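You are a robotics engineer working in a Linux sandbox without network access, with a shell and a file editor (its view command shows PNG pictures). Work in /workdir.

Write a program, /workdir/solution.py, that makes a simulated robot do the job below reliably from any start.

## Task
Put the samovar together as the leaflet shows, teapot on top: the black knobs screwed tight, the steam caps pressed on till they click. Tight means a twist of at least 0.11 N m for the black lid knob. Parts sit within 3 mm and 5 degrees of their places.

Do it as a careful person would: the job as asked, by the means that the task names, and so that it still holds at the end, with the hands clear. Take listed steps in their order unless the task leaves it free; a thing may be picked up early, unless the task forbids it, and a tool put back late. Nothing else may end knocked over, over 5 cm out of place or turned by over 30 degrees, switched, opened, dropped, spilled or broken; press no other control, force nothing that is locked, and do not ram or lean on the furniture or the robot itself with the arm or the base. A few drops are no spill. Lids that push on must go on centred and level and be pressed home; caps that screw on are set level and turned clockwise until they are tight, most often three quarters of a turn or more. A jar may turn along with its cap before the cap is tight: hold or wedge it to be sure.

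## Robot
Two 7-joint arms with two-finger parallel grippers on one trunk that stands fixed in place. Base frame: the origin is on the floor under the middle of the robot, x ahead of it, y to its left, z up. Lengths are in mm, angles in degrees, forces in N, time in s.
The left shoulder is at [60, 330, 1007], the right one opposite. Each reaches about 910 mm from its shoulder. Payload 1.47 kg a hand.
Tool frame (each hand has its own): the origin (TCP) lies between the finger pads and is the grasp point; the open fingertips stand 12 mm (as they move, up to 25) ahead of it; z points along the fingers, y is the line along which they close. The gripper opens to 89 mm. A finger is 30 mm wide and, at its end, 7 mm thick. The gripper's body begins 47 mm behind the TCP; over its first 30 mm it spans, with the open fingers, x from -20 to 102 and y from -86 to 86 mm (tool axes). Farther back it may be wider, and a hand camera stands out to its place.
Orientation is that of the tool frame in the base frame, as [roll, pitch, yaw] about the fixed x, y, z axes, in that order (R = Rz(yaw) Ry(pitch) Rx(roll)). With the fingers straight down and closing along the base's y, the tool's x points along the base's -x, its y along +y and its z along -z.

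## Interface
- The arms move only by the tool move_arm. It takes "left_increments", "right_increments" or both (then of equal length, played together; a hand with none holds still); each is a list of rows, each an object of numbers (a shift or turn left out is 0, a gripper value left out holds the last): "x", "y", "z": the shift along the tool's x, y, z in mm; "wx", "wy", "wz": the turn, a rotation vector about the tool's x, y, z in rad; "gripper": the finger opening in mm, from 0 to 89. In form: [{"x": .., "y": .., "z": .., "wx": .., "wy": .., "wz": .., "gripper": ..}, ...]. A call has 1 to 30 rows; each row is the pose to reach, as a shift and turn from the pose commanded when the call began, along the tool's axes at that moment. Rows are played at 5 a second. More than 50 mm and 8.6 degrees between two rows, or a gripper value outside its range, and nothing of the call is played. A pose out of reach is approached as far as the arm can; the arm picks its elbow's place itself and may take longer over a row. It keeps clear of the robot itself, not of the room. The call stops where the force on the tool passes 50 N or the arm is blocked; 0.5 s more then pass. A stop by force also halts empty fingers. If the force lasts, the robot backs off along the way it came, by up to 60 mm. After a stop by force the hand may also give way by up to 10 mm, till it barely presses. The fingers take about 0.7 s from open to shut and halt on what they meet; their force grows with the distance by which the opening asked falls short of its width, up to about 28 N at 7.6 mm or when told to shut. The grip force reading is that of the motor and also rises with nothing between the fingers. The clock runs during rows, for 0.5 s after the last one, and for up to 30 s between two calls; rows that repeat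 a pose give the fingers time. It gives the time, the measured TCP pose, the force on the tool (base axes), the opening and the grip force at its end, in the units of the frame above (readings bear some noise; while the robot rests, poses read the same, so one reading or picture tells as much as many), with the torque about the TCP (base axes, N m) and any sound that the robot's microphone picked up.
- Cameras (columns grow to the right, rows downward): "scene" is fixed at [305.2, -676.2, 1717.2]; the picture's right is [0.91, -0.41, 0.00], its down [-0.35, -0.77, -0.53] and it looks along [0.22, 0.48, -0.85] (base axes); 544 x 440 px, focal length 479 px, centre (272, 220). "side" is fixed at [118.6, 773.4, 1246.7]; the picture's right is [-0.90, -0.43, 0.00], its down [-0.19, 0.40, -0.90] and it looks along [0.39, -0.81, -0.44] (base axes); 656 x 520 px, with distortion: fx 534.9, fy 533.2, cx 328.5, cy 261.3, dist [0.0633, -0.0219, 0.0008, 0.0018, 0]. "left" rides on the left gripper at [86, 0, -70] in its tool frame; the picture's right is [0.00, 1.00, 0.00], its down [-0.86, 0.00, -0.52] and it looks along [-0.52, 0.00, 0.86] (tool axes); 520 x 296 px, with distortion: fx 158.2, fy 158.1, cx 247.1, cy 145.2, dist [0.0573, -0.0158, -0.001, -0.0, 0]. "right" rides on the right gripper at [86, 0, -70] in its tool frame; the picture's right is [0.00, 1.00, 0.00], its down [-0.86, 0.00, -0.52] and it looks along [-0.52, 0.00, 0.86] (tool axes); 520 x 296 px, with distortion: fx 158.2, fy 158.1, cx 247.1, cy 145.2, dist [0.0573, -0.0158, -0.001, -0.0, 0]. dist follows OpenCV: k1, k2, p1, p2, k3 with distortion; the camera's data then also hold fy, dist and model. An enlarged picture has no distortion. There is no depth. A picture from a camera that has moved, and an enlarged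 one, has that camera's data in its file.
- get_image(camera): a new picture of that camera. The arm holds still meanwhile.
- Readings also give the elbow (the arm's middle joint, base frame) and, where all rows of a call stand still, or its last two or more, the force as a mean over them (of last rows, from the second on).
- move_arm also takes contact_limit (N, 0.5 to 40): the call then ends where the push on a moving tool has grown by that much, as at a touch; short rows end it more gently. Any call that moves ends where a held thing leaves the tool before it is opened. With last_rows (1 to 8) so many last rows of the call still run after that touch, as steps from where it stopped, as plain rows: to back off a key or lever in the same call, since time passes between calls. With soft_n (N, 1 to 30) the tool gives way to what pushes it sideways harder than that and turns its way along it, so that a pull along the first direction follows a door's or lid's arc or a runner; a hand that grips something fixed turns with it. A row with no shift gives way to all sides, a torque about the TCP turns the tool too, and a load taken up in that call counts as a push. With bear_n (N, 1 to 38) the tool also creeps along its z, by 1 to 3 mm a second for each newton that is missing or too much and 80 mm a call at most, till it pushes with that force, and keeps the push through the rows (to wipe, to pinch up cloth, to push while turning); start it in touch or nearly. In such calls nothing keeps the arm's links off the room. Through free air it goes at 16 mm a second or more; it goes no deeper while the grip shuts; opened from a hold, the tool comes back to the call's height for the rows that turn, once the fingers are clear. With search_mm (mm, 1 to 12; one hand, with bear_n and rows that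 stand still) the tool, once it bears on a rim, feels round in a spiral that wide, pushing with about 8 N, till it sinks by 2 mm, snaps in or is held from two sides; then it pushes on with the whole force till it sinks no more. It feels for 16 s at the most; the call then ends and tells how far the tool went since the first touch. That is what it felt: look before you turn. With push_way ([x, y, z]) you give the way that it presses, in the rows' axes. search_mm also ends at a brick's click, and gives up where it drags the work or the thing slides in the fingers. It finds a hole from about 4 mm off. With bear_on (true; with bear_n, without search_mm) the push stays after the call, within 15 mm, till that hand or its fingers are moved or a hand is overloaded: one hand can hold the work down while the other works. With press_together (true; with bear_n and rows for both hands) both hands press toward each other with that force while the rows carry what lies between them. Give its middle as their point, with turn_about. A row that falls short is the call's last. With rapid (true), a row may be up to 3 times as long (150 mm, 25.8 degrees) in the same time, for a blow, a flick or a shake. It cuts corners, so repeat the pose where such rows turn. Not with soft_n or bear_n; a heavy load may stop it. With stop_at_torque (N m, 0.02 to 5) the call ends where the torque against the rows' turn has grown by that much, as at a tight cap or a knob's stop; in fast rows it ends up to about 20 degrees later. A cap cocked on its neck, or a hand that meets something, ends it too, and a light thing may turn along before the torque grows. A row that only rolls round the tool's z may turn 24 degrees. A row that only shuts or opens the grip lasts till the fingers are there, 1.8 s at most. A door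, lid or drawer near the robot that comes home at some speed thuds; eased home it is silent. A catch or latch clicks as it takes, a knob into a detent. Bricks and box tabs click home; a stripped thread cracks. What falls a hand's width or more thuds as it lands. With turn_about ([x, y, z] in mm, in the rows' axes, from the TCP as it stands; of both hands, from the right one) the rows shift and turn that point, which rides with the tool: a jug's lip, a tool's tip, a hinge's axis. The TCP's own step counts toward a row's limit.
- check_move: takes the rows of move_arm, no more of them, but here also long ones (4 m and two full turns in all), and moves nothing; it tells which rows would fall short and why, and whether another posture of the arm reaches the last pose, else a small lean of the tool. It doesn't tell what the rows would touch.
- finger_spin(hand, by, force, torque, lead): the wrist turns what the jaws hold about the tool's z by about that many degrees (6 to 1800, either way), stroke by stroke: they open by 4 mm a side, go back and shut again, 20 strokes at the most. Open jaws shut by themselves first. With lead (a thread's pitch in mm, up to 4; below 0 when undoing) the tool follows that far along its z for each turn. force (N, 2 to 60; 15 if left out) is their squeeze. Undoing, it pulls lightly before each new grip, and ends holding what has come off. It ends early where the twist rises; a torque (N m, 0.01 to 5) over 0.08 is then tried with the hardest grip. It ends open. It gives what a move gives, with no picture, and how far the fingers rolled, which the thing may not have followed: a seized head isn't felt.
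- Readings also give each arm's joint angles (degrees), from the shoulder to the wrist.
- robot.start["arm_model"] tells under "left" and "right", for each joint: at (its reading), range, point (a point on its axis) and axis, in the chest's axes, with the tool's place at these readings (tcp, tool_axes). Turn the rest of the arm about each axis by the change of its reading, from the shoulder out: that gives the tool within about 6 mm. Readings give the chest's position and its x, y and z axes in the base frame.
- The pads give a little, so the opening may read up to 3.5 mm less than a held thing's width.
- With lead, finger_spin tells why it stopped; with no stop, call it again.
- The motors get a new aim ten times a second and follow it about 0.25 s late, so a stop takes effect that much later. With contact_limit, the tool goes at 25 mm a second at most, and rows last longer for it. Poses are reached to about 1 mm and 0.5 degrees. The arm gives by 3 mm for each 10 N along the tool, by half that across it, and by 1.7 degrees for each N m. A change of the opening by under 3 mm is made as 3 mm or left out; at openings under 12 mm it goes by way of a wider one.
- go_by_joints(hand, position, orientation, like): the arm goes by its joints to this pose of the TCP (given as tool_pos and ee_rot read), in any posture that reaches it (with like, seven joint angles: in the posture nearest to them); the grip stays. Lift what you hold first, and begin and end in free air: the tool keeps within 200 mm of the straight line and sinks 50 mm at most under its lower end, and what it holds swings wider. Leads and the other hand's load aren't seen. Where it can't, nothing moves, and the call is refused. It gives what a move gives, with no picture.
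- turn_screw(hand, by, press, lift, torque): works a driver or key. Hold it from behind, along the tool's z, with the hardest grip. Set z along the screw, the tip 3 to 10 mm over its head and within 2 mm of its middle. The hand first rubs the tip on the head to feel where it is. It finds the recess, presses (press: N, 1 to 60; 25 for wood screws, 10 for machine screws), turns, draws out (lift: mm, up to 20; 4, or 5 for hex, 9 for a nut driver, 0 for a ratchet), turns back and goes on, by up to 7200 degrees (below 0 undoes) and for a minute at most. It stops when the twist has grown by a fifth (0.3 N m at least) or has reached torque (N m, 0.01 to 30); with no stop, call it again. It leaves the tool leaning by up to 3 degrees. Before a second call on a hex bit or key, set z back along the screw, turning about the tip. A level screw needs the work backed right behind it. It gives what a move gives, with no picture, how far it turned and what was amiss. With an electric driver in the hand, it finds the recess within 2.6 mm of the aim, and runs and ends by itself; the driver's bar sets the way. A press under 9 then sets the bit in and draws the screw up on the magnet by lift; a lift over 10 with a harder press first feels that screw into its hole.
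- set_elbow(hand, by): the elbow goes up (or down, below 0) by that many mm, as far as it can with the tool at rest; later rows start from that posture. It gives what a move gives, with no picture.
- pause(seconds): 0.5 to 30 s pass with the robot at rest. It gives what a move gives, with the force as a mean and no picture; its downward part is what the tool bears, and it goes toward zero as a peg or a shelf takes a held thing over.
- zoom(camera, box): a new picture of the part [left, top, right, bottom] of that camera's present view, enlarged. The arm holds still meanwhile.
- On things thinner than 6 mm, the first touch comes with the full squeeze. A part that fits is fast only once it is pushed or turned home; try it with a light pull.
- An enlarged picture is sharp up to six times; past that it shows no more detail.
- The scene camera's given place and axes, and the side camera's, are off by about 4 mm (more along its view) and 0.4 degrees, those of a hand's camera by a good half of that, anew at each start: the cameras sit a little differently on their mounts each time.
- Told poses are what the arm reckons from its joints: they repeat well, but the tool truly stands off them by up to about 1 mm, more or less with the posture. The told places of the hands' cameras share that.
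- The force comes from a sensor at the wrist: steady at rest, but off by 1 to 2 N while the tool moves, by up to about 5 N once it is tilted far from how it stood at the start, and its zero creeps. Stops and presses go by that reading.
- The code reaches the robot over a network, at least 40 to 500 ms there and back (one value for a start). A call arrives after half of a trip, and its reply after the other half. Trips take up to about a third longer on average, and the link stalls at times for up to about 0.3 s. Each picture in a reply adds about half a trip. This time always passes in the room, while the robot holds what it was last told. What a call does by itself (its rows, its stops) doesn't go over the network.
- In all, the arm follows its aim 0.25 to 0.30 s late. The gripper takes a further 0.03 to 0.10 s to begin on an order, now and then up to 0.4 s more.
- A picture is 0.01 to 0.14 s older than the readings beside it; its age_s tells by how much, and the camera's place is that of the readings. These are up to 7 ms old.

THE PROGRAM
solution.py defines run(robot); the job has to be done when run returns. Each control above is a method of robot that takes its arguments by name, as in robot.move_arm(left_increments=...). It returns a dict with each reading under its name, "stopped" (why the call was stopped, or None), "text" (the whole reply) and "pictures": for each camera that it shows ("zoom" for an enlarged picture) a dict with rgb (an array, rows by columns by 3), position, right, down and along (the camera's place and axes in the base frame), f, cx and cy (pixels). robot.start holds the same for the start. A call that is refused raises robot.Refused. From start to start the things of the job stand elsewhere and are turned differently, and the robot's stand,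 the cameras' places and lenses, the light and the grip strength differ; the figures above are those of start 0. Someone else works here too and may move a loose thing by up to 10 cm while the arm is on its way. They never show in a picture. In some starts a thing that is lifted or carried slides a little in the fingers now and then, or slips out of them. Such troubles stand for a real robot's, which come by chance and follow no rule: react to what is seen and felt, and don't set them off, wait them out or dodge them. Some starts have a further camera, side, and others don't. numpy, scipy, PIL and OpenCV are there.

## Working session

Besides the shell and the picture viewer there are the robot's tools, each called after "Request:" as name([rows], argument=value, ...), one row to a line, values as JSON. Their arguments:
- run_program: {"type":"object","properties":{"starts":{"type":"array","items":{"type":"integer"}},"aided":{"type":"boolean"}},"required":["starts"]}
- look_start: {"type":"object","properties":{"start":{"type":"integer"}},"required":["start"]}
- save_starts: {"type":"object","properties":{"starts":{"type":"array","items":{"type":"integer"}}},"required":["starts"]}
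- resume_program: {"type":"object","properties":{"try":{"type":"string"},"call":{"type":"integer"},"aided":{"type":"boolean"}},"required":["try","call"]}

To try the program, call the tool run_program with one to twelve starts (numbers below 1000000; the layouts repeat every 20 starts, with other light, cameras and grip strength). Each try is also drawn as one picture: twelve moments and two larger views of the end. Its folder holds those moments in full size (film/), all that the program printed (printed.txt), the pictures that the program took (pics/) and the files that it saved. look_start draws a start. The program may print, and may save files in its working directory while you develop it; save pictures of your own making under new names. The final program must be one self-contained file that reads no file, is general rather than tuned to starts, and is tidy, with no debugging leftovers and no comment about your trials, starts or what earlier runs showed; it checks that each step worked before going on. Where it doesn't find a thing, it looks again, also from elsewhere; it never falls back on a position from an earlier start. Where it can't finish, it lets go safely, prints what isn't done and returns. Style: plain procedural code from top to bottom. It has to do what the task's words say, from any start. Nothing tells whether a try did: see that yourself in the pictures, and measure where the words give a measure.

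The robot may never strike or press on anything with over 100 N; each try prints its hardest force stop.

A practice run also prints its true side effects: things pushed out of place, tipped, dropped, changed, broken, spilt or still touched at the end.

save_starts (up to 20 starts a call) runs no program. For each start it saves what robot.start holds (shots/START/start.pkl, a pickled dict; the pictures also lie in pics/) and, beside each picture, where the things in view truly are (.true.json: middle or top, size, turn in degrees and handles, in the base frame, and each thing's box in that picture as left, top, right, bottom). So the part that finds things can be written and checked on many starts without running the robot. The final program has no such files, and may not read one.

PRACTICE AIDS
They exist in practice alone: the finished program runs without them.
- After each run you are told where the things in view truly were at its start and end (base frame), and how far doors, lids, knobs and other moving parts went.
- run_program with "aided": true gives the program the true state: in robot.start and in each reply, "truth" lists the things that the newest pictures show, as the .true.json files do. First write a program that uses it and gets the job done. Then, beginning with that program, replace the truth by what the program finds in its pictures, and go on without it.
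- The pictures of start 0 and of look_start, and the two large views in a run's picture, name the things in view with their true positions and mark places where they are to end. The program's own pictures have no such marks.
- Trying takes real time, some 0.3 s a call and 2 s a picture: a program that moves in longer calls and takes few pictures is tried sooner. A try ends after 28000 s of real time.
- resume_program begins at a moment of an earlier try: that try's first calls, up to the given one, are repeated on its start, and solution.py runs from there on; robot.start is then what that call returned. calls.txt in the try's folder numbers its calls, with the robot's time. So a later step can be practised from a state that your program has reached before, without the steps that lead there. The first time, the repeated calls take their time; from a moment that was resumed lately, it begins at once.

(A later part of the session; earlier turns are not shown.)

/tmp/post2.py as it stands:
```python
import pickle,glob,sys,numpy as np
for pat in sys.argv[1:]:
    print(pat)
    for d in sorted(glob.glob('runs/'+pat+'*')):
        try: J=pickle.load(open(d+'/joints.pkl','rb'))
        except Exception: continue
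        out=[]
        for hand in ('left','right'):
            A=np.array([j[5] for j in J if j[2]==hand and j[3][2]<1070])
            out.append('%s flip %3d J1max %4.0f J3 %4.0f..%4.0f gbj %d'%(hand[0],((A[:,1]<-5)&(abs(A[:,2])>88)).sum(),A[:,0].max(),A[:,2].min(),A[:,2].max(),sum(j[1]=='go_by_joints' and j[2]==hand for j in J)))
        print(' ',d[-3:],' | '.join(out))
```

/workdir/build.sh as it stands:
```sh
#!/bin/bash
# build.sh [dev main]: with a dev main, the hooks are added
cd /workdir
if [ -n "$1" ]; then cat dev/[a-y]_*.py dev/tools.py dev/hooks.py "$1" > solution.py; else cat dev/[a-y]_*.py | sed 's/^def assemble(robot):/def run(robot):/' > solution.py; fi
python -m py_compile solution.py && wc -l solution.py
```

```bash
cd /workdir; ./build.sh; awk 'length>120' solution.py; python /tmp/unused.py; sed -n 1,530p solution.py
```

```text
2298 solution.py
unused top ['run']
dups []
stored never read []
"""Puts the samovar together as its leaflet shows.

The hand cameras look the table over and find each part by its colours and its outline. The parts then go on in the
leaflet's order: each is looked at before it is taken, in the fingers and in its seat. The knobs are turned until the
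wrist feels them tight, and the steam caps are pressed until they click. After a mishap the table is looked over
again, what has fallen is stood up, and the step is done anew.
"""
from itertools import islice, product
from types import SimpleNamespace

import cv2
import numpy as np
from scipy import ndimage
from scipy.optimize import least_squares
from scipy.spatial import cKDTree
from scipy.spatial.transform import Rotation


# ---------------------------------------------------------------- poses (4 x 4, mm, degrees)

def shift(x=0.0, y=0.0, z=0.0):
    pose = np.eye(4)
    pose[:3, 3] = x, y, z
    return pose


def turn(x=0.0, y=0.0, z=0.0):
    pose = np.eye(4)
    pose[:3, :3] = Rotation.from_rotvec([x, y, z], degrees=True).as_matrix()
    return pose


def inverse(pose):
    return np.linalg.inv(pose)


def place(pose, points):
    return np.asarray(points, float) @ pose[:3, :3].T + pose[:3, 3]


def moved(pose, step):
    """The pose shifted by step[:3] and turned about its own origin by step[3:], in the outer axes."""
    result = turn(*step[3:]) @ pose
    result[:3, 3] = pose[:3, 3] + step[:3]
    return result


def raised(pose, height):
    return shift(z=height) @ pose


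def backed(pose, distance):
    return pose @ shift(z=-distance)


def swung(pose, point, angle):
    """The pose turned about the upright axis through a point."""
    return shift(*point) @ turn(z=angle) @ shift(*-point) @ pose


def difference(start, end):
    """The step that takes start to end."""
    rotation = Rotation.from_matrix(end[:3, :3] @ start[:3, :3].T).as_rotvec(degrees=True)
    return np.r_[end[:3, 3] - start[:3, 3], rotation]


def wrap(angle, period=360.0):
    return (angle + period / 2) % period - period / 2


def bearing(vector):
    return np.degrees(np.arctan2(vector[1], vector[0]))


def lean(pose):
    return np.degrees(np.arccos(np.clip(pose[2, 2], -1, 1)))


def length(vector):
    return float(np.linalg.norm(vector))


# ---------------------------------------------------------------- solids

GRID = 5


def solid(outline, depth, at, colour):
    """An anticlockwise outline, spun about z (depth None) or drawn out along z over depth."""
    outline = np.array(outline, float)
    corner = outline.min(0) - 1
    size = np.ceil((outline.max(0) + 1 - corner) * GRID).astype(int)
    filled = np.zeros(size[::-1], np.uint8)
    cv2.fillPoly(filled, [np.round(((outline - corner) * GRID - 0.5) * 16).astype(np.int32)], 1, shift=4)
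    return {"outline": outline, "depth": depth, "at": np.eye(4) if at is None else at,
            "colour": colour, "corner": corner, "filled": filled > 0}


def lathe(colour, outline, at=None):
    return solid(outline, None, at, colour)


def prism(colour, outline, low, high, at=None):
    return solid(outline, (low, high), at, colour)


def block(colour, x, y, z, at=None):
    return prism(colour, [(x[0], y[0]), (x[1], y[0]), (x[1], y[1]), (x[0], y[1])], *z, at)


def rods(colour, path, radius):
    result = []
    for start, end in zip(np.array(path[:-1], float), np.array(path[1:], float)):
        span = length(end - start)
        at = shift(*start) @ turn(z=bearing(end - start)) @ turn(y=np.degrees(np.arccos((end - start)[2] / span)))
        result.append(lathe(colour, [(0, 0), (radius, 0), (radius, span), (0, span)], at))
        result[-1]["open ends"] = True
    return result


def posed(solids, pose):
    return [dict(item, at=pose @ item["at"]) for item in solids]


def inside(item, points):
    """Which of the points, given in the solid's own frame, lie in it."""
    if item["depth"] is None:
        first, second, within = np.hypot(points[..., 0], points[..., 1]), points[..., 2], True
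    else:
        first, second = points[..., 0], points[..., 1]
        within = (points[..., 2] > item["depth"][0]) & (points[..., 2] < item["depth"][1])
    rows, columns = item["filled"].shape
    column = np.clip((first - item["corner"][0]) * GRID, 0, columns - 1).astype(int)
    row = np.clip((second - item["corner"][1]) * GRID, 0, rows - 1).astype(int)
    return item["filled"][row, column] & within


def bounds(item):
    low, high = item["outline"].min(0), item["outline"].max(0)
    if item["depth"] is None:
        return np.array([-high[0], -high[0], low[1]]), np.array([high[0], high[0], high[1]])
    return np.r_[low, item["depth"][0]], np.r_[high, item["depth"][1]]


def hidden(solids, points, eye):
    """Which points the solids hide from the eye."""
    result = np.zeros(len(points), bool)
    for item in solids:
        back = inverse(item["at"])
        start = place(back, points)
        way = place(back, eye) - start
        span = np.linalg.norm(way, axis=1)
        way = way / span[:, None] + 1e-9
        low, high = bounds(item)
        enter = np.minimum((low - start) / way, (high - start) / way).max(1).clip(0.7)
        leave = np.minimum(np.maximum((low - start) / way, (high - start) / way).min(1), span)
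        rays = np.flatnonzero((leave > enter) & ~result)
        if len(rays):
            steps = np.linspace(0, 1, int((leave - enter)[rays].max() / 0.8) + 2)
            along = enter[rays, None] + (leave - enter)[rays, None] * steps
            result[rays] = inside(item, start[rays, None] + along[..., None] * way[rays, None]).any(1)
    return result


def stretch(start, end, spacing):
    count = max(1, int(round(length(end - start) / spacing)))
    return start + (end - start) * ((np.arange(count) + 0.5) / count)[:, None]


def ring(radius, height, spacing):
    angles = np.linspace(0, 2 * np.pi, max(8, int(2 * np.pi * radius / spacing)), endpoint=False)
    return np.column_stack([radius * np.cos(angles), radius * np.sin(angles), np.full(len(angles), height)])


def outward(outline):
    sides = np.roll(outline, -1, axis=0) - outline
    return np.column_stack([sides[:, 1], -sides[:, 0]]) / np.linalg.norm(sides, axis=1)[:, None]


def lathe_edges(item, eye, spacing):
    outline, normals = item["outline"], outward(item["outline"])
    for index, (radius, height) in enumerate(outline):
        before, after = normals[index - 1], normals[index]
        if radius > 0 and not item.get("open ends"):
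            points = ring(radius, height, spacing)
            radial = points * [1, 1, 0] / radius
            first, second = radial * before[0] + [0, 0, before[1]], radial * after[0] + [0, 0, after[1]]
            facing = [((eye - points) * normal).sum(1) > 0 for normal in (first, second)]
            keep = (facing[0] | facing[1]) if before @ after < 0.82 else (facing[0] ^ facing[1])
            yield points[keep], np.cross([0, 0, 1], radial)[keep], (first + second)[keep]
        next_radius, next_height = outline[(index + 1) % len(outline)]
        if after[0] > 0.05:
            cosine = (radius - after[1] * (eye[2] - height) / after[0]) / max(length(eye[:2]), 1e-6)
            for side in (1, -1) if abs(cosine) < 1 else ():
                angle = np.arctan2(eye[1], eye[0]) + side * np.arccos(cosine)
                radial = np.array([np.cos(angle), np.sin(angle), 0])
                start, end = radial * radius + [0, 0, height], radial * next_radius + [0, 0, next_height]
                yield stretch(start, end, spacing), end - start, radial * after[0] + [0, 0, after[1]]


def prism_edges(item, spacing):
    outline, normals = item["outline"], outward(item["outline"])
    for index, corner in enumerate(outline):
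        start, end = np.r_[corner, item["depth"][0]], np.r_[corner, item["depth"][1]]
        yield stretch(start, end, spacing), end - start, np.r_[normals[index - 1] + normals[index], 0]
        for height, side in zip(item["depth"], (-1, 1)):
            start, end = np.r_[corner, height], np.r_[outline[(index + 1) % len(outline)], height]
            yield stretch(start, end, spacing), end - start, np.r_[normals[index], side]


def visible_edges(solids, eye, spacing, screens=()):
    """Points on the edges and outlines that the eye sees, and the edges' directions there."""
    points, ways, lifted = [], [], []
    for item in solids:
        spun = item["depth"] is None
        own_eye = place(inverse(item["at"]), eye)
        for spots, way, out in lathe_edges(item, own_eye, spacing) if spun else prism_edges(item, spacing):
            out = out / np.linalg.norm(out, axis=-1, keepdims=True)
            way = way / np.linalg.norm(way, axis=-1, keepdims=True)
            points.append(place(item["at"], spots))
            lifted.append(place(item["at"], spots + 0.4 * out))
            ways.append(np.broadcast_to(way, spots.shape) @ item["at"][:3, :3].T)
    points, ways, lifted = np.vstack(points), np.vstack(ways), np.vstack(lifted)
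    seen = ~hidden(list(solids) + list(screens), lifted, eye)
    return points[seen], ways[seen]


def surface(solids, spacing):
    """Points spread over the solids' surfaces."""
    points = []
    for item in solids:
        outline = item["outline"]
        rim = np.vstack([outline] + [stretch(a, b, spacing) for a, b in zip(outline, np.roll(outline, -1, axis=0))])
        if item["depth"] is None:
            spots = [ring(radius, height, spacing) for radius, height in rim if radius > 0]
        else:
            low, high = item["depth"]
            heights = np.linspace(low, high, int((high - low) / spacing) + 2)
            spots = [np.column_stack([rim, np.full(len(rim), height)]) for height in heights]
        points.append(place(item["at"], np.vstack(spots)))
    return np.vstack(points)


# ---------------------------------------------------------------- the parts; z = 0 is where each stands

ALONG_X = turn(y=90)
UPRIGHT_XZ = turn(x=90)

TAP_AT = shift(-107.9, 0, 0)
STUDS = [shift(0, 48, 0), shift(0, -48, 0)]
VENTS = [shift(48, 0, 0), shift(-48, 0, 0)]

TAP = [
    lathe("brass", [(0, 67.5), (8, 67.5), (11.9, 71.4), (11.9, 99.4), (8.9, 99.4), (7.3, 97.8), (7.3, 75.2),
                    (0, 75.2)], TAP_AT),
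    *rods("brass", [(-74, 0, 85.5), (-97, 0, 85.5)], 6.9),
    *rods("brass", [(-119, 0, 85.5), (-133, 0, 84.5), (-138.6, 0, 78.3), (-141, 0, 61)], 4.9),
]
BOILER = [
    lathe("brass", [(0, 36.5), (42, 36.5), (29, 45.5), (29, 58.5), (48, 65), (62.5, 79), (71.3, 99), (72, 120),
                    (70.5, 145), (63.8, 171), (65, 172), (65, 175), (61.3, 175), (60.4, 172), (67, 145), (67, 99),
                    (62, 85), (48, 73), (35, 70), (24.5, 70), (24.5, 100), (28.5, 109.7), (25.9, 109.7), (22.4, 103),
                    (22.4, 70), (0, 70)]),
    *TAP,
    block("brass", (-54.3, 54.3), (-54.3, 54.3), (32.6, 36.5)),
    block("brass", (-54.3, 54.3), (-54.3, 54.3), (9.5, 12.6)),
    block("brass", (-52.8, -25.9), (-52.8, 52.8), (12.6, 32.6)),
    block("brass", (25.9, 52.8), (-52.8, 52.8), (12.6, 32.6)),
    *[item for x in (44, -44) for y in (44, -44) for item in rods("brass", [(x, y, 0), (x, y, 9.5)], 7)],
    *[item for side in (90, -90) for item in rods("brown", [(-21, side, 149), (21, side, 149)], 7)],
]

SHAPES = {
    "boiler": BOILER,
    "plug": [lathe("brass", [(0, 0), (5.6, 0), (6.9, 1.3), (6.9, 24), (11, 24), (11, 26.8), (5, 29), (0, 29)]),
             prism("black", [(-4.5, 28.6), (4.5, 28.6), (16.6, 37.6), (18, 49.8), (9, 57.8), (-9, 57.8), (-18, 49.8),
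                             (-16.6, 37.6)], -4.9, 4.9, UPRIGHT_XZ)],
    "pan": [block("black", (-63.8, 18.4), (-25.3, 25.3), (0, 2.1)),
            block("black", (-63.8, 18.4), (-25.3, -23.4), (2.1, 18.2)),
            block("black", (-63.8, 18.4), (23.4, 25.3), (2.1, 18.2)),
            block("black", (-63.8, -61.5), (-23.4, 23.4), (2.1, 18.2)),
            block("brass", (18.4, 21.3), (-29.8, 29.8), (0, 18.7)),
            *rods("brass", [(21.3, 0, 9.6), (43.4, 0, 9.6)], 3.7),
            lathe("black", [(0, 43.4), (5.8, 43.4), (8.2, 46.6), (8.2, 61.4), (5.6, 64.3), (0, 64.3)],
                  shift(z=9.6) @ ALONG_X)],
    "tube": [lathe("copper", [(20.6, 0), (21.85, 0), (21.85, 145), (20.6, 145)])],
    "basket": [lathe("black", [(0, 0), (15.8, 0), (18.6, 3), (18.6, 100.2), (21.4, 100.2), (21.4, 112.1),
                               (16.8, 112.1), (16.8, 3), (0, 3)])],
    "lid": [lathe("brass", [(55, 0), (57.4, 0), (57.4, 7), (65.9, 7), (65.9, 9), (48, 10.5), (26.9, 11), (25.9, 30),
                            (22.3, 30), (22.3, 8.3), (55, 7)]),
            *[lathe("steel", [(0, 10), (3, 10), (3, 19.8), (1.9, 21.2), (0, 21.2)], at) for at in STUDS],
            *[lathe("brass", [(0, 10), (4, 10), (4, 17.9), (2.9, 19.1), (0, 19.1)], at) for at in VENTS]],
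    "knob": [lathe("black", [(0, 0), (6.9, 0), (6.9, 10.8), (11.5, 13.8), (11.5, 23.8), (8, 26.8), (0, 26.8)])],
    "cap": [lathe("copper", [(0, 0), (8, 0), (8, 11.7), (3.7, 14.8), (0, 14.8)])],
    "crown": [lathe("brass", [(22.3, 0), (25.9, 0), (25.9, 28), (35.7, 35.6), (42.5, 49.9), (38.9, 49.9),
                              (30.9, 40.9), (30.9, 36), (22.3, 36)])],
    "teapot": [lathe("green", [(0, 0), (28.8, 0), (28.8, 6.2), (37.6, 14.2), (41.2, 24), (41.1, 33), (37, 43.8),
                               (27.5, 52.9), (27.5, 62.9), (25.2, 62.9), (25.2, 49), (0, 49)]),
               *rods("green", [(42, 0, 25), (54.2, 0, 32.7)], 6),
               *rods("green", [(54.2, 0, 32.7), (58.6, 0, 47.1)], 4.9),
               *rods("green", [(58.6, 0, 47.1), (67.6, 0, 57)], 3.7),
               *rods("green", [(-36, 0, 45.6), (-55.9, 0, 49.7), (-63.5, 0, 45.2), (-65.5, 0, 37), (-63.7, 0, 29.6),
                               (-58.6, 0, 25.9), (-43, 0, 22)], 3.8)],
    "strainer": [lathe("steel", [(0, 0), (19, 0), (23.2, 4.9), (23.2, 33.9), (26.45, 33.9), (26.45, 43.9),
                                 (21.8, 43.9), (21, 5), (0, 2)])],
    "teapot lid": [lathe("green", [(0, 0), (19.2, 0), (20.5, 6.8), (26.4, 6.8), (26.4, 8.8), (18, 11), (5.1, 13.5),
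                                   (0, 13.5)]),
                   lathe("black", [(0, 13.5), (5.1, 13.5), (7.95, 17.7), (7.95, 26.7), (5, 29.7), (0, 29.7)])],
    "ring": [lathe("brown", [(7, 0), (21, 0), (21, 16), (7, 16)])],
    "leaflet": [prism("paper", [(0, 0), (190, 0), (185, 265)], -210, 210, UPRIGHT_XZ)],
}

CLOUDS = {name: surface(solids, 12 if name == "leaflet" else 5) for name, solids in SHAPES.items()}
HEIGHTS = {name: cloud[:, 2].max() for name, cloud in CLOUDS.items()}

# A thing looks the same after 1 / symmetry of a turn.
ROUND = 24
SYMMETRY = dict.fromkeys(SHAPES, ROUND) | {"boiler": 1, "pan": 1, "teapot": 1, "leaflet": 1, "plug": 2, "lid": 2}


# ---------------------------------------------------------------- fitting shapes to pictures

def project(view, points):
    """Pixel places (column, row) of points, and their depths."""
    local = place(inverse(view["camera"]), points)
    depth = local[..., 2]
    x, y = local[..., 0] / np.maximum(depth, 1), local[..., 1] / np.maximum(depth, 1)
    if view.get("dist") is not None:
        k1, k2, p1, p2, _ = view["dist"]
        square = np.minimum(x * x + y * y, 4)
        radial = 1 + k1 * square + k2 * square ** 2
        x, y = (x * radial + 2 * p1 * x * y + p2 * (square + 2 * x * x),
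                y * radial + p1 * (square + 2 * y * y) + 2 * p2 * x * y)
    return np.stack([view["cx"] + view["f"] * x, view["cy"] + view.get("fy", view["f"]) * y], -1) - 0.5, depth


def in_picture(view, pixels, margin=0):
    rows, columns = view["rgb"].shape[:2]
    return ((pixels >= margin) & (pixels <= np.array([columns, rows]) - 1 - margin)).all(-1)


def sample(image, pixels):
    flat = pixels.reshape(-1, 2).astype(np.float32)
    flat = np.vstack([flat, np.zeros((-len(flat) % 512, 2), np.float32)]).reshape(-1, 512, 2)
    values = cv2.remap(image, flat, None, cv2.INTER_LINEAR)
    return values.reshape(-1, *image.shape[2:])[:pixels[..., 0].size].reshape(pixels.shape[:-1] + image.shape[2:])


def slopes(view):
    """The picture's colour slopes along its columns and rows, in units of its grain."""
    if "slopes" not in view:
        image = cv2.GaussianBlur(np.sqrt(view["rgb"].astype(np.float32) + 8), (0, 0), 1.0)
        both = cv2.Sobel(image, cv2.CV_32F, 1, 0), cv2.Sobel(image, cv2.CV_32F, 0, 1)
        grain = max(float(np.percentile(np.linalg.norm(both[0], axis=2), 40)), 0.12)
        view["slopes"] = both[0] / grain, both[1] / grain
    return view["slopes"]


def edge_strength(view, pixels, normals):
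    """How clearly (0 to 1) an edge with the given normal runs through each pixel."""
    by_column, by_row = (sample(image, pixels) for image in slopes(view))
    across = np.linalg.norm(by_column * normals[..., :1] + by_row * normals[..., 1:], axis=-1)
    along = np.linalg.norm(by_row * normals[..., :1] - by_column * normals[..., 1:], axis=-1)
    return np.maximum(across - along, 0)


def edges_in_view(view, solids, pose, screens=(), spacing=5.0):
    """The visible edge points of solids at a pose (own frame), with their pixels and picture normals."""
    back = inverse(pose)
    eye = place(back, view["camera"][:3, 3])
    middle = solids[0]["at"][:3, 3] + [0, 0, bounds(solids[0])[1][2]]
    points, ways = visible_edges(solids, eye, spacing * length(eye - middle) / view["f"], posed(screens, back))
    pixels, depth = project(view, place(pose, points))
    way = project(view, place(pose, points + 0.2 * ways))[0] - pixels
    size = np.linalg.norm(way, axis=1)
    keep = (depth > 20) & (size > 0.04 * view["f"] / np.maximum(depth, 20)) & in_picture(view, pixels, 3)
    return points[keep], pixels[keep], (way[:, ::-1] * [1, -1])[keep] / size[keep, None]


def match_edges(view, pixels, normals, reach):
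    """For each expected edge pixel, the offset along its normal of the edge in the picture, and a weight."""
    offsets = np.arange(-reach, reach + 0.25, 0.5)
    spots = pixels[:, None] + offsets[:, None] * normals[:, None]
    along = normals[:, None, ::-1] * [1, -1]
    strength = sum(edge_strength(view, spots + step * along, normals[:, None]) for step in (-1.5, 0, 1.5)) / 3
    middle = strength[:, 1:-1]
    peaks = (middle >= strength[:, :-2]) & (middle > strength[:, 2:])
    merit = peaks * middle / (middle + 4) * np.exp(-(offsets[1:-1] / reach) ** 2)
    best, each = merit.argmax(1) + 1, np.arange(len(pixels))
    before, top, after = strength[each, best - 1], strength[each, best], strength[each, best + 1]
    fine = (0.25 * (before - after) / np.minimum(before - 2 * top + after, -1e-6)).clip(-0.25, 0.25)
    return offsets[best] + fine, (merit.max(1) > 0) * top ** 2 / (top ** 2 + 9)


def best_slide(view, pixels, normals, reach):
    """The slide in the picture, up to reach pixels, that lays the expected edges on real ones; and its merit."""
    if "edge maps" not in view:
        rows, columns = view["rgb"].shape[:2]
        grid = np.stack(np.meshgrid(np.arange(columns), np.arange(rows)), -1)
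        maps = [edge_strength(view, grid, np.array([np.cos(angle), np.sin(angle)], np.float32))
                for angle in np.arange(8) * np.pi / 8]
        view["edge maps"] = [cv2.GaussianBlur(each ** 2 / (each ** 2 + 16), (0, 0), 1.2) for each in maps]
    reach = int(reach) + 1
    maps = [np.pad(each, reach) for each in view["edge maps"]]
    kinds = np.round(np.arctan2(normals[:, 1], normals[:, 0]) / (np.pi / 8)).astype(int) % 8
    total = np.zeros((2 * reach + 1, 2 * reach + 1), np.float32)
    for kind, (column, row) in zip(kinds, np.round(pixels).astype(int)):
        total += maps[kind][row:row + 2 * reach + 1, column:column + 2 * reach + 1]
    row, column = np.unravel_index(total.argmax(), total.shape)
    return np.array([column, row]) - reach, total.max() / max(len(pixels), 30)


def adjust(views, solids, poses_of, freedom, screens=(), first=0.0):
    """Find the values for which poses_of(values), one pose of the solids for each view, lays them on their
    edges. freedom: how far from zero each value is likely to be. Gives the values and the share of edges found."""
    freedom = np.array(freedom, float)
    nudges = np.diag(freedom)[freedom > 0]
    scaled, share = (first / freedom.clip(1e-9))[freedom > 0], 0.0
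    for reach in (7, 5, 3.5, 2.5, 2.5):
        poses = poses_of(scaled @ nudges)
        nudged = [poses_of(scaled @ nudges + 0.01 * nudge) for nudge in nudges]
        effects, offsets, weights = [], [], []
        for index, view in enumerate(views):
            points, pixels, normals = edges_in_view(view, solids, poses[index], screens)
            if len(points) < 12:
                continue
            offset, weight = match_edges(view, pixels, normals, reach)
            slides = np.array([project(view, place(each[index], points))[0] - pixels for each in nudged])
            effects.append((slides * normals).sum(2).T * 100)
            offsets.append(offset)
            weights.append(weight)
        if not effects:
            return scaled @ nudges, 0.0
        effect, offset, weight = np.vstack(effects), np.concatenate(offsets), np.concatenate(weights)
        step = np.zeros(len(nudges))
        for _ in range(6):
            trust = weight / (1 + ((offset - effect @ step) / (0.3 * reach)) ** 2) ** 2 / 4
            step = np.linalg.solve(effect.T @ (effect * trust[:, None]) + np.eye(len(step)),
                                   effect.T @ (offset * trust) - scaled)
        scaled = scaled + step
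        share = float((weight * (abs(offset - effect @ step) < 1.3)).mean())
    return scaled @ nudges, share


def fit(view, solids, pose, freedom, screens=(), search=0.0, about=None):
    """Lay solids on their edges in a picture. freedom: how far the pose may be off along and about the axes of
    the frame about; search: how far (mm) to look round first. Gives the pose and the share of edges found."""
    about = shift(*pose[:3, 3]) if about is None else about
    first = np.zeros(6)

    def varied(step):
        return about @ moved(np.eye(4), first + step) @ inverse(about) @ pose

    if search:
        points, pixels, normals = edges_in_view(view, solids, pose, screens)
        if len(points) < 12:
            return pose, 0.0
        middle = place(pose, points.mean(0))
        pixel, depth = project(view, middle)
        slide = best_slide(view, pixels, normals, search * view["f"] / depth)[0]
        effect = (project(view, middle + (about[:3, :3] * freedom[:3]).T * 0.01)[0] - pixel).T * 100
        first[:3] = np.linalg.solve(effect.T @ effect + np.eye(3) * 0.1, effect.T @ slide) * freedom[:3]
    step, share = adjust([view], solids, lambda values: [varied(values)], freedom, screens)
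    return varied(step), share


def best_fit(view, solids, poses, *arguments):
    """The best of the fits from several first guesses."""
    return max((fit(view, solids, pose, *arguments) for pose in poses), key=lambda result: result[1])


def fit_spin(view, solids, pose, screens, angles):
    """The first of the solids is round and fits however it is turned: go by the others, which stand out from it.
    Gives the pose, or None where they cannot be made out at about any of the angles."""
    poses, cover = [pose @ turn(z=angle) for angle in angles], screens + posed(solids[:1], pose)
    found, share = best_fit(view, solids[1:], poses, (0, 0, 0, 0, 0, 2), cover, 0, pose)
    return found if share > 0.45 else None


def true_spin(view, name, pose, screens):
    """Make sure of how the lid or the teapot is turned."""
    for angles in ([0], range(0, 360 // SYMMETRY[name], 4)) if name in ("lid", "teapot") else ():
        found = fit_spin(view, SHAPES[name], pose, screens, angles)
        if found is not None:
            return found
    return pose


def tap_turn(views, pose):
    """But for its tap the boiler is much the same from all four sides. Gives the pose with the tap on its edges."""
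    poses = [pose @ turn(z=angle) for angle in (0, 90, 180, 270)]
    shares = [adjust(views, TAP, lambda values: [moved(each, values)] * len(views), (3, 3, 1, 0, 0, 2),
                     posed(BOILER[:1], each))[1] for each in poses]
    return poses[np.argmax(shares)] if max(shares) > 0.35 else pose


def fit_mount(views, boiler):
    """From views of the boiler from several sides: how the camera really sits on its mount, and the boiler."""
    def poses_of(values):
        mount, pose = moved(np.eye(4), values[:6]), moved(boiler, np.r_[values[6:9], 0, 0, values[9]])
        return [view["camera"] @ inverse(view["camera"] @ mount) @ shift(*slack) @ pose
                for view, slack in zip(views, values[10:].reshape(-1, 3))]

    def misses(scaled):
        pixels = [project(view, place(pose, marks))[0] - project(view, place(seen, marks))[0]
                  for view, pose, seen in zip(views, poses_of(np.r_[scaled * freedom[:10], no_slack]), found)]
        return np.r_[np.ravel(pixels) / 2, scaled]

    marks, no_slack = [(0, 0, 175), (-110, 0, 100), (0, 0, 100)], np.zeros(3 * len(views))
    freedom = np.r_[2.5, 2.5, 5, [0.25] * 3, 20, 20, 0.7, 3, no_slack + 0.3]
    share, values = 0.0, np.zeros(len(freedom))
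    for angle in (0, 0, -4, 4):
        found = [fit(view, BOILER, pose @ turn(z=angle), (5, 5, 5, 0, 0, 1), search=12)[0]
                 for view, pose in zip(views, poses_of(values))]
        rough = np.r_[least_squares(misses, np.zeros(10), loss="soft_l1").x * freedom[:10], no_slack]
        fine, fine_share = adjust(views, BOILER, poses_of, freedom, first=rough)
        if fine_share > share:
            values, share = fine, fine_share
    return moved(np.eye(4), values[:6]), moved(boiler, np.r_[values[6:9], 0, 0, values[9]]), share


# ---------------------------------------------------------------- the arms

TABLE_HEIGHT, TABLE_SIZE = 740.0, np.array([600, 1200])
AHEAD, UP = np.array([1.0, 0.0, 0.0]), np.array([0.0, 0.0, 1.0])
UPPER_ARM, FOREARM, WRIST_OFFSET, HAND_LENGTH = 297.7, 351.2, 76.0, 247.0
SHORTEST, LONGEST = 215.0, 638.0
TRUNK_AT = (-90.0, 0.0)
WIDEST = 89.0
CAMERA_AT = np.array([86.0, 0.0, -70.0])
```

```bash
cd /workdir; cat dev/e_find.py; python /tmp/post2.py 044 | tail -15
```

```text
# ---------------------------------------------------------------- finding things by their colours

HIDDEN, BLUE, SHADE, DARK, LIGHT, YELLOW, RED, BROWN, GREEN = range(9)
# How much a pixel of each of these kinds speaks for a material.
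EVIDENCE = {
    "brass": (0, -1, -0.2, -0.1, 0.0, 1.0, -0.2, -0.2, -0.3),
    "copper": (0, -1, 0.1, 0.0, -0.3, -0.5, 1.0, 0.4, -1.0),
    "brown": (0, -1, 0.0, 0.1, -0.2, -1.0, 0.2, 1.0, -1.0),
    "black": (0, -1, 0.5, 1.0, 0.2, -0.5, -1.0, -0.4, -0.5),
    "steel": (0, -0.5, 0.1, 0.3, 1.0, -0.5, -1.0, -0.5, -0.7),
    "green": (0, -1, 0.0, 0.0, 0.2, -0.7, -1.0, -1.0, 1.0),
    "paper": (0, -4, -2.0, 0.5, 1.0, 0.3, 0.3, 0.3, 0.3),
}
WEIGHTS = np.array(list(EVIDENCE.values()), np.float32)
SIZES = {name: float(np.prod(np.ptp(cloud, axis=0)) ** (1 / 3)) for name, cloud in CLOUDS.items()}


def skin(solids, spacing):
    """Points all over the solids, each with the number of its material."""
    points = [surface([item], spacing) for item in solids]
    return np.vstack(points), np.repeat([list(EVIDENCE).index(item["colour"]) for item in solids],
                                        [len(each) for each in points])


SKINS = {name: skin(solids, SIZES[name] / 16) for name, solids in SHAPES.items()}


def tints(view):
    """Each pixel's brightness, redness and greenness, on a scale of ratios."""
    logs = np.log(cv2.GaussianBlur(view["rgb"].astype(np.float32), (0, 0), 0.8) + 6)
    return logs @ np.array([[1 / 3, 1, -0.5], [1 / 3, 0, 1], [1 / 3, -1, -0.5]], np.float32)


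def table_grid(low, high, spacing):
    steps = [np.arange(start, end, spacing) for start, end in zip(low, high)]
    return np.stack(np.meshgrid(*steps, [cell.table]), -1)[:, :, 0]


def table_tint(views):
    """The tint of the blue table top in a camera's pictures."""
    grid, seen = table_grid((200, -600), (850, 600), 8).reshape(-1, 3), []
    for view in views:
        pixels, depth = project(view, grid)
        seen.append(sample(tints(view), pixels[in_picture(view, pixels) & (depth > 50)]))
    seen = np.vstack(seen)
    seen = seen[seen[:, 0] > np.percentile(seen[:, 0], 20)]
    bluest = np.median(seen[seen[:, 1] < np.percentile(seen[:, 1], 40)], axis=0)
    return np.median(seen[(abs(seen - bluest) < (0.4, 0.12, 0.05)).all(1)], axis=0)


def pixel_kinds(view):
    if "kinds" not in view:
        bright, red, green = np.moveaxis(tints(view) - view["arm"].tint, -1, 0)
        plain = (abs(red) < 0.17) & (abs(green) < 0.055)
        tests = [plain & (bright > -0.45), plain, (green > 0.055) & (red < 0.3),
                 (red > 0.45) & (green > 0.045) | (red > 0.3) & (green > 0.09), (red > 0.75) & (green <= 0.045),
                 (red > 0.25) & (green < -0.04), bright < -0.35]
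        view["kinds"] = np.select(tests, [BLUE, SHADE, GREEN, YELLOW, RED, BROWN, DARK], LIGHT).astype(np.uint8)
    return view["kinds"]


def measure_table(views):
    """Note where the table top is: where its outline takes in the most of its blue and the least of all else.
    The window behind it is of a like blue, but brighter."""
    grid = table_grid((-100, -1000), (1300, 1000), 5)
    seen, blue = np.zeros((2, *grid.shape[:2]), bool)
    for view in views:
        pixels, depth = project(view, grid)
        inside = in_picture(view, pixels) & (depth > 50)
        like = (pixel_kinds(view) == BLUE) & (tints(view)[..., 0] < view["arm"].tint[0] + 0.4)
        seen, blue = seen | inside, blue | inside & (sample(np.float32(like), pixels) > 0.5)
    merit = ndimage.uniform_filter(blue - 0.25 * seen, TABLE_SIZE[::-1] // 5, mode="constant")
    cell.top = grid.reshape(-1, 3)[merit.argmax(), :2] + np.outer([-0.5, 0.5], TABLE_SIZE - 12)


def rays(view, pixels, height):
    """Where the rays through pixels meet a level."""
    local = np.concatenate([(pixels + 0.5 - (view["cx"], view["cy"])) / view["f"], np.ones_like(pixels[..., :1])], -1)
    ways, eye = local @ view["camera"][:3, :3].T, view["camera"][:3, 3]
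    return eye + ways * (height - eye[2]) / np.minimum(ways[..., 2:], -1e-3)


def unexplained(view, known):
    """The kinds of the pixels that show the table, or something on it that is not among the known things."""
    rows, columns = view["rgb"].shape[:2]
    spots = rays(view, np.stack(np.meshgrid(np.arange(columns), np.arange(rows)), -1), cell.table)[..., :2]
    covered = np.uint8(((spots < cell.top[0] + 4) | (spots > cell.top[1] - 4)).any(-1))
    for item in view["hand"] + [item for thing in known for item in posed(SHAPES[thing.name], thing.pose)]:
        pixels, depth = project(view, surface([item], 15))
        if (depth > 15).any():
            hull = cv2.convexHull(np.int32(pixels[depth > 15].clip(-5000, 5000)))
            cv2.fillConvexPoly(covered, hull, 1)
            cv2.polylines(covered, [hull], True, 1, 6)
    return pixel_kinds(view) * (1 - covered)


def agreement(scenes, name, pose, shifts):
    """For each shift of a thing, how much its pixels speak for it, and how many of them tell anything."""
    points, materials = place(pose, SKINS[name][0]), SKINS[name][1]
    total, count = np.zeros(len(shifts)), np.zeros(len(shifts))
    for view, kinds in scenes:
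        pixels, depth = project(view, points)
        if not in_picture(view, pixels).any() or depth.min() < 20:
            continue
        order = np.argsort(depth)
        cells = np.floor(pixels[order] * depth.mean() / view["f"] * 10 / SIZES[name]) @ (1, 4096)
        _, first, members = np.unique(cells, return_index=True, return_counts=True)
        front = order[first[members > 1]]
        spots, depth = project(view, points[front] + shifts[:, None])
        columns, rows = np.moveaxis(np.round(spots).astype(int).clip(0, np.array(kinds.shape[::-1]) - 1), -1, 0)
        seen = kinds[rows, columns] * in_picture(view, spots)
        if "depths" in view:
            seen *= depth < view["depths"][rows, columns] + 5
        total += WEIGHTS[materials[front], seen].sum(1)
        count += (seen != HIDDEN).sum(1)
    return total, count


def likely_spots(scenes, name, height):
    """Places at a height over which a thing's colours show, the clearest first."""
    weights, found = WEIGHTS[np.unique(SKINS[name][1])].max(0).clip(-0.3), []
    for view, kinds in scenes:
        width = int(0.7 * SIZES[name] * view["f"] / (view["camera"][2, 3] - cell.table)) | 1
        image = cv2.blur(cv2.blur(weights[kinds], (width, width)), (width // 2 | 1, width // 2 | 1))
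        peaks = np.argwhere((image == ndimage.maximum_filter(image, 2 * width)) & (image > 0.12))
        found += [(image[row, column], rays(view, np.array([column, row]), height)) for row, column in peaks]
    spots = []
    for _, spot in sorted(found, key=lambda item: -item[0]):
        if from_edge(spot) > 0 and all(length(spot - other) > 0.4 * SIZES[name] for other in spots):
            spots.append(spot)
    return spots[:7]


def resting(name, pose):
    """The pose raised or lowered until the thing touches the table."""
    return raised(pose, cell.table - place(pose, CLOUDS[name])[:, 2].min())


def aloft(name, pose):
    return pose[2, 3] > resting(name, pose)[2, 3] + 6


def rests(name):
    """The ways in which a thing can lie on a table, upright first. The tube is the same either way up."""
    cloud = CLOUDS[name] - CLOUDS[name].mean(0)
    azimuths = range(0, 360, 15) if SYMMETRY[name] < ROUND else [0]
    tilts = range(0, 91 if name == "tube" else 181, 2)
    poses = [[turn(y=tilt) @ turn(z=azimuth) for azimuth in azimuths] for tilt in tilts]
    heights = np.array([[-(cloud @ pose[2, :3]).min() for pose in row] for row in poses])
    found = [np.eye(4)]
    for row, column in np.argwhere(heights <= ndimage.minimum_filter(heights, (9, 5), mode=("nearest", "wrap"))):
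        if all(poses[row][column][2] @ (other @ turn(z=360 / SYMMETRY[name] * half))[2] < 0.97
               for other in found for half in (0, 1)):
            found.append(poses[row][column])
    return found


def shift_grid(reach, count=9, level=True):
    steps = np.linspace(-reach, reach, count)
    return np.stack(np.meshgrid(steps, steps, [0.0] if level else steps), -1).reshape(-1, 3)


def best_placing(scenes, name, poses, shifts):
    """Of the poses, each with each of the shifts, the one that the colours speak for most, after its score."""
    scores = np.array([agreement(scenes, name, pose, shifts)[0] for pose in poses])
    which, where = np.unravel_index(scores.argmax(), scores.shape)
    return scores.max(), shift(*shifts[where]) @ poses[which]


def steel_round(views, pose):
    """For every 2 degrees of the lid's turn, how much steel shows where its studs would be. Glare tells nothing."""
    stud = surface(SHAPES["lid"][1:2], 2)
    spots = np.array([place(pose @ turn(z=angle), stud[stud[:, 2] > 13]) for angle in range(0, 360, 2)])
    steel = np.zeros(len(spots))
    for view in views:
        pixels = project(view, spots)[0]
        seen, red = in_picture(view, pixels, 2), sample(tints(view)[..., 1], pixels)
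        if seen.mean() > 0.5:
            paler = np.percentile(red[seen], 70) - red
            steel += (seen & (sample(view["rgb"], pixels).max(-1) < 245) & (paler > 0.5) & (paler < 1.2)).mean(1)
    return steel.reshape(2, -1).sum(0)


def stud_turn(views, pose):
    return pose @ turn(z=2 * steel_round(views, pose).argmax())


def lay_on_edges(views, name, pose, slack, known):
    """Fit a thing that rests on the table to its edges in some views. Gives its pose and the share of edges found."""
    middle = place(pose, CLOUDS[name].mean(0))
    views = [view for view in views if in_picture(view, project(view, place(pose, CLOUDS[name]))[0]).mean() > 0.3]
    cover = [item for thing in known for item in posed(SHAPES[thing.name], thing.pose)]
    upright = lean(pose) < 5
    freedom = (slack, slack, 0 if upright and SYMMETRY[name] == ROUND else 6, 0 if upright else 3)
    level = np.cross(UP, pose[:3, 2]) / max(length(pose[:2, 2]), 1e-6)

    def varied(values):
        return resting(name, shift(*middle + (*values[:2], 0)) @ turn(z=values[2]) @ turn(*level * values[3])
                       @ shift(*-middle) @ pose)

    values, share = adjust(views, SHAPES[name], lambda values: [varied(values)] * len(views), freedom, cover)
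    return varied(values), share


def distinct(name, options, count):
    """Of (score, pose) pairs so many of the best poses, none much like another."""
    axes, kept = slice(2, 3) if SYMMETRY[name] == ROUND or name == "lid" else slice(0, 3), []
    for _, pose in sorted(options, key=lambda option: -option[0]):
        if len(kept) < count and all(length(pose[:3, 3] - other[:3, 3]) > SIZES[name] / 3
                                     or abs(pose - other)[:3, axes].max() > 0.3 for other in kept):
            kept.append(pose)
    return kept


def guesses(scenes, name, fallen):
    """Poses of a thing on the table that the colours speak for."""
    size, centre, options = SIZES[name], CLOUDS[name].mean(0), []
    for spot in likely_spots(scenes, name, cell.table + min(HEIGHTS[name], size) / 2):
        near = [(view, kinds) for view, kinds in scenes if in_picture(view, project(view, spot)[0], -size / 2)]
        for rest in rests(name) if fallen else [np.eye(4)]:
            angles = range(0, 360 // SYMMETRY[name] if lean(rest) % 180 < 1 else 360, 15)
            angles = range(-20, 21, 10) if name == "leaflet" else angles
            for first in range(0, len(angles), 6):
                poses = [resting(name, shift(*spot) @ turn(z=angle) @ rest @ shift(*-centre))
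                         for angle in angles[first:first + 6]]
                pose = best_placing(near, name, poses, shift_grid(0.6 * size))[1]
                for reach in (0.15 * size, 8) if size > 100 else (0.12 * size,):
                    poses = [swung(pose, place(pose, centre), angle) for angle in (0, -4, 4, -8, 8)]
                    score, pose = best_placing(near, name, poses, shift_grid(reach))
                options.append((score, pose))
    return distinct(name, options, 12 if fallen else 4)


def scenes_of(views, known):
    return [(view, unexplained(view, known)) for view in views]


def judge(scenes, name, pose, slack, known):
    """Fit a thing to some scenes. Gives its pose, and how well edges and colours bear it out: 0 if they do not."""
    pose, share = lay_on_edges([view for view, _ in scenes], name, pose, slack, known)
    total, count = agreement(scenes, name, pose, np.zeros((1, 3)))
    colour = total[0] / (count[0] + 15)
    return pose, (colour + share) * (colour > 0.15 and share > 0.35)


def find(name, views, known, fallen, hints):
    """A thing's pose on the table, among what the known things leave unexplained in the views; or None."""
    def best_of(poses):
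        return max((judge(scenes, name, pose, SIZES[name] / 8, known) for pose in poses), key=lambda each: each[1])

    scenes = scenes_of(views, known)
    poses = hints + guesses(scenes, name, fallen)
    if not poses:
        return None
    pose, merit = best_of(poses)
    if SIZES[name] > 100:
        pose, merit = best_of([pose @ shift(y=offset) for offset in (0, -8, 8, -16, 16)]
                              + [swung(pose, place(pose, CLOUDS[name].mean(0)), angle) for angle in (-4, 4)])
    if name in ("teapot", "boiler"):
        pose, merit = best_of([pose, resting(name, pose @ turn(z=180))])
    if not merit:
        return None
    return stud_turn(views, pose) if name == "lid" else tap_turn(views, pose) if name == "boiler" else pose


# ---------------------------------------------------------------- finding what has fallen onto the samovar

def scene_aloft(view, name, solids, known):
    """A view with the depths of the solids, and the kinds of its pixels but for where those look like the part."""
    points, materials = skin(solids, 1.5)
    pixels, depth = project(view, points)
    seen, codes = in_picture(view, pixels), np.full(view["rgb"].shape[:2], 16 * 2000 - 1)
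    columns, rows = np.round(pixels[seen]).astype(int).T
    np.minimum.at(codes, (rows, columns), 16 * depth[seen].astype(int) + materials[seen])
    depths, nearest = np.divmod(ndimage.minimum_filter(codes, 5), 16)
    kinds = np.where(pixel_kinds(view) >= YELLOW, pixel_kinds(view), unexplained(view, known))
    misleading = [*np.unique(SKINS[name][1]), list(EVIDENCE).index("brown")]
    return dict(view, depths=depths), kinds * ~np.isin(nearest, misleading)


def leanings(steepest, spacing):
    """Turns that tip the upright over to all sides, up to an angle."""
    return [turn(z=heading) @ turn(y=tilt) @ turn(z=-heading) for tilt in range(0, steepest + 1, spacing)
            for heading in np.linspace(0, 360, int(360 / spacing * np.sin(np.radians(tilt))) + 1, endpoint=False)]


def guesses_aloft(scenes, name, middle):
    """Poses of a part near a point, in any attitude, that the colours speak for."""
    size, centred = SIZES[name], shift(*-CLOUDS[name].mean(0))
    spots = middle + shift_grid(110, min(int(600 / size), 24), False)
    scores = np.max([agreement(scenes, name, shift(*middle) @ tilt @ centred, spots - middle)[0]
                     for tilt in leanings(90, 90)], axis=0)
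    attitudes = [tilt @ turn(z=spin) @ centred for tilt in leanings(90 if name == "tube" else 180, 20)
                 for spin in range(0, 360 // SYMMETRY[name], 30 if name != "lid" else 180)]
    options = []
    for _ in range(2):
        spot = spots[scores.argmax()]
        scores[np.linalg.norm(spots - spot, axis=1) < size] = -np.inf
        options += [best_placing(scenes, name, [shift(*spot) @ attitude], shift_grid(size / 3, 5, False))
                    for attitude in attitudes]
    return [best_placing(scenes, name, [pose], shift_grid(size / 8, 5, False))[1]
            for pose in distinct(name, options, 12)]


def guesses_near(views, name, goal, cover):
    """Poses of a part that is on its way into its seat, straight or askew, that the edges speak for."""
    options = []
    for distance, tilt in product(np.linspace(0, goal.entry, int(goal.entry / 12) + 2), leanings(24, 12)):
        pose = shift(*goal.mouth) @ tilt @ shift(*goal.way * distance - goal.mouth) @ goal.pose
        effects, slides, merit = [], [], 0.0
        for view in views:
            _, pixels, normals = edges_in_view(view, SHAPES[name], pose, cover)
            pixel, depth = project(view, goal.mouth)
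            slide, more = best_slide(view, pixels, normals, 9 * view["f"] / depth)
            effects.append((project(view, goal.mouth + np.eye(3))[0] - pixel).T)
            slides.append(slide)
            merit += more
        step = np.linalg.lstsq(np.vstack(effects), np.concatenate(slides), rcond=0.1)[0]
        options.append((merit, shift(*step) @ pose))
    return [goal.pose] + [pose for _, pose in sorted(options, key=lambda option: -option[0])[:8]]


def judge_aloft(scenes, name, pose, cover):
    """Fit a part to some scenes, free to move every way. Gives its pose and how well they bear it out, or 0."""
    views, centre = [view for view, _ in scenes], shift(*CLOUDS[name].mean(0))
    freedom = (4, 4, 4, 6, 6, 0 if SYMMETRY[name] == ROUND else 6)
    for _ in range(2):
        values, share = adjust(views, SHAPES[name], lambda values: [
            pose @ centre @ moved(np.eye(4), values) @ inverse(centre)] * len(views), freedom, cover)
        pose = pose @ centre @ moved(np.eye(4), values) @ inverse(centre)
    total, count = agreement(scenes, name, pose, np.zeros((1, 3)))
    colour = total[0] / (count[0] + 15)
    return pose, (colour + share) * (colour > -0.1 and share > 0.5)


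def find_aloft(name, views, goal, known):
    """A part's pose on or in the samovar, or None."""
    solids = [item for thing in known if thing.fitted for item in posed(SHAPES[thing.name], thing.pose)]
    scenes = [scene_aloft(view, name, solids, [thing for thing in known if not thing.fitted]) for view in views]
    poses = guesses_aloft(scenes, name, np.r_[cell.boiler.pose[:2, 3], max(goal.mouth[2], cell.table + 170)])
    poses += guesses_near(views, name, goal, solids)
    pose, merit = max((judge_aloft(scenes, name, pose, solids) for pose in poses), key=lambda each: each[1])
    return true_spin(views[0], name, pose, solids) if merit else None
044
  160 l flip   0 J1max   61 J3  -40..  63 gbj 0 | r flip   0 J1max   59 J3  -52..  44 gbj 0
  168 l flip   0 J1max   71 J3  -54..  38 gbj 0 | r flip   0 J1max   44 J3  -34..  50 gbj 0
  170 l flip   0 J1max   64 J3  -39..  40 gbj 0 | r flip   0 J1max   43 J3  -11..  47 gbj 0
  171 l flip   0 J1max   88 J3  -61..  51 gbj 0 | r flip   0 J1max   36 J3   -7..  59 gbj 0
  172 l flip   0 J1max   75 J3  -56..  42 gbj 0 | r flip   0 J1max   44 J3  -18..  55 gbj 0
  173 l flip   0 J1max   73 J3  -44..  49 gbj 0 | r flip   0 J1max   39 J3   -8..  43 gbj 0
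  174 l flip   0 J1max   48 J3  -38..  40 gbj 0 | r flip   0 J1max   54 J3  -31..  39 gbj 0
  175 l flip   0 J1max   55 J3  -40..  43 gbj 0 | r flip   0 J1max   34 J3  -31..  44 gbj 0
  176 l flip   0 J1max   57 J3  -40..  56 gbj 0 | r flip   0 J1max   64 J3  -44..  44 gbj 0
  177 l flip   0 J1max   54 J3  -30..  33 gbj 0 | r flip   0 J1max   58 J3  -18..  47 gbj 0
  178 l flip   0 J1max   57 J3  -38..  46 gbj 0 | r flip   0 J1max   69 J3  -49..  73 gbj 1
  179 l flip   0 J1max   44 J3  -36..  24 gbj 0 | r flip   0 J1max   39 J3   -8..  55 gbj 0
```

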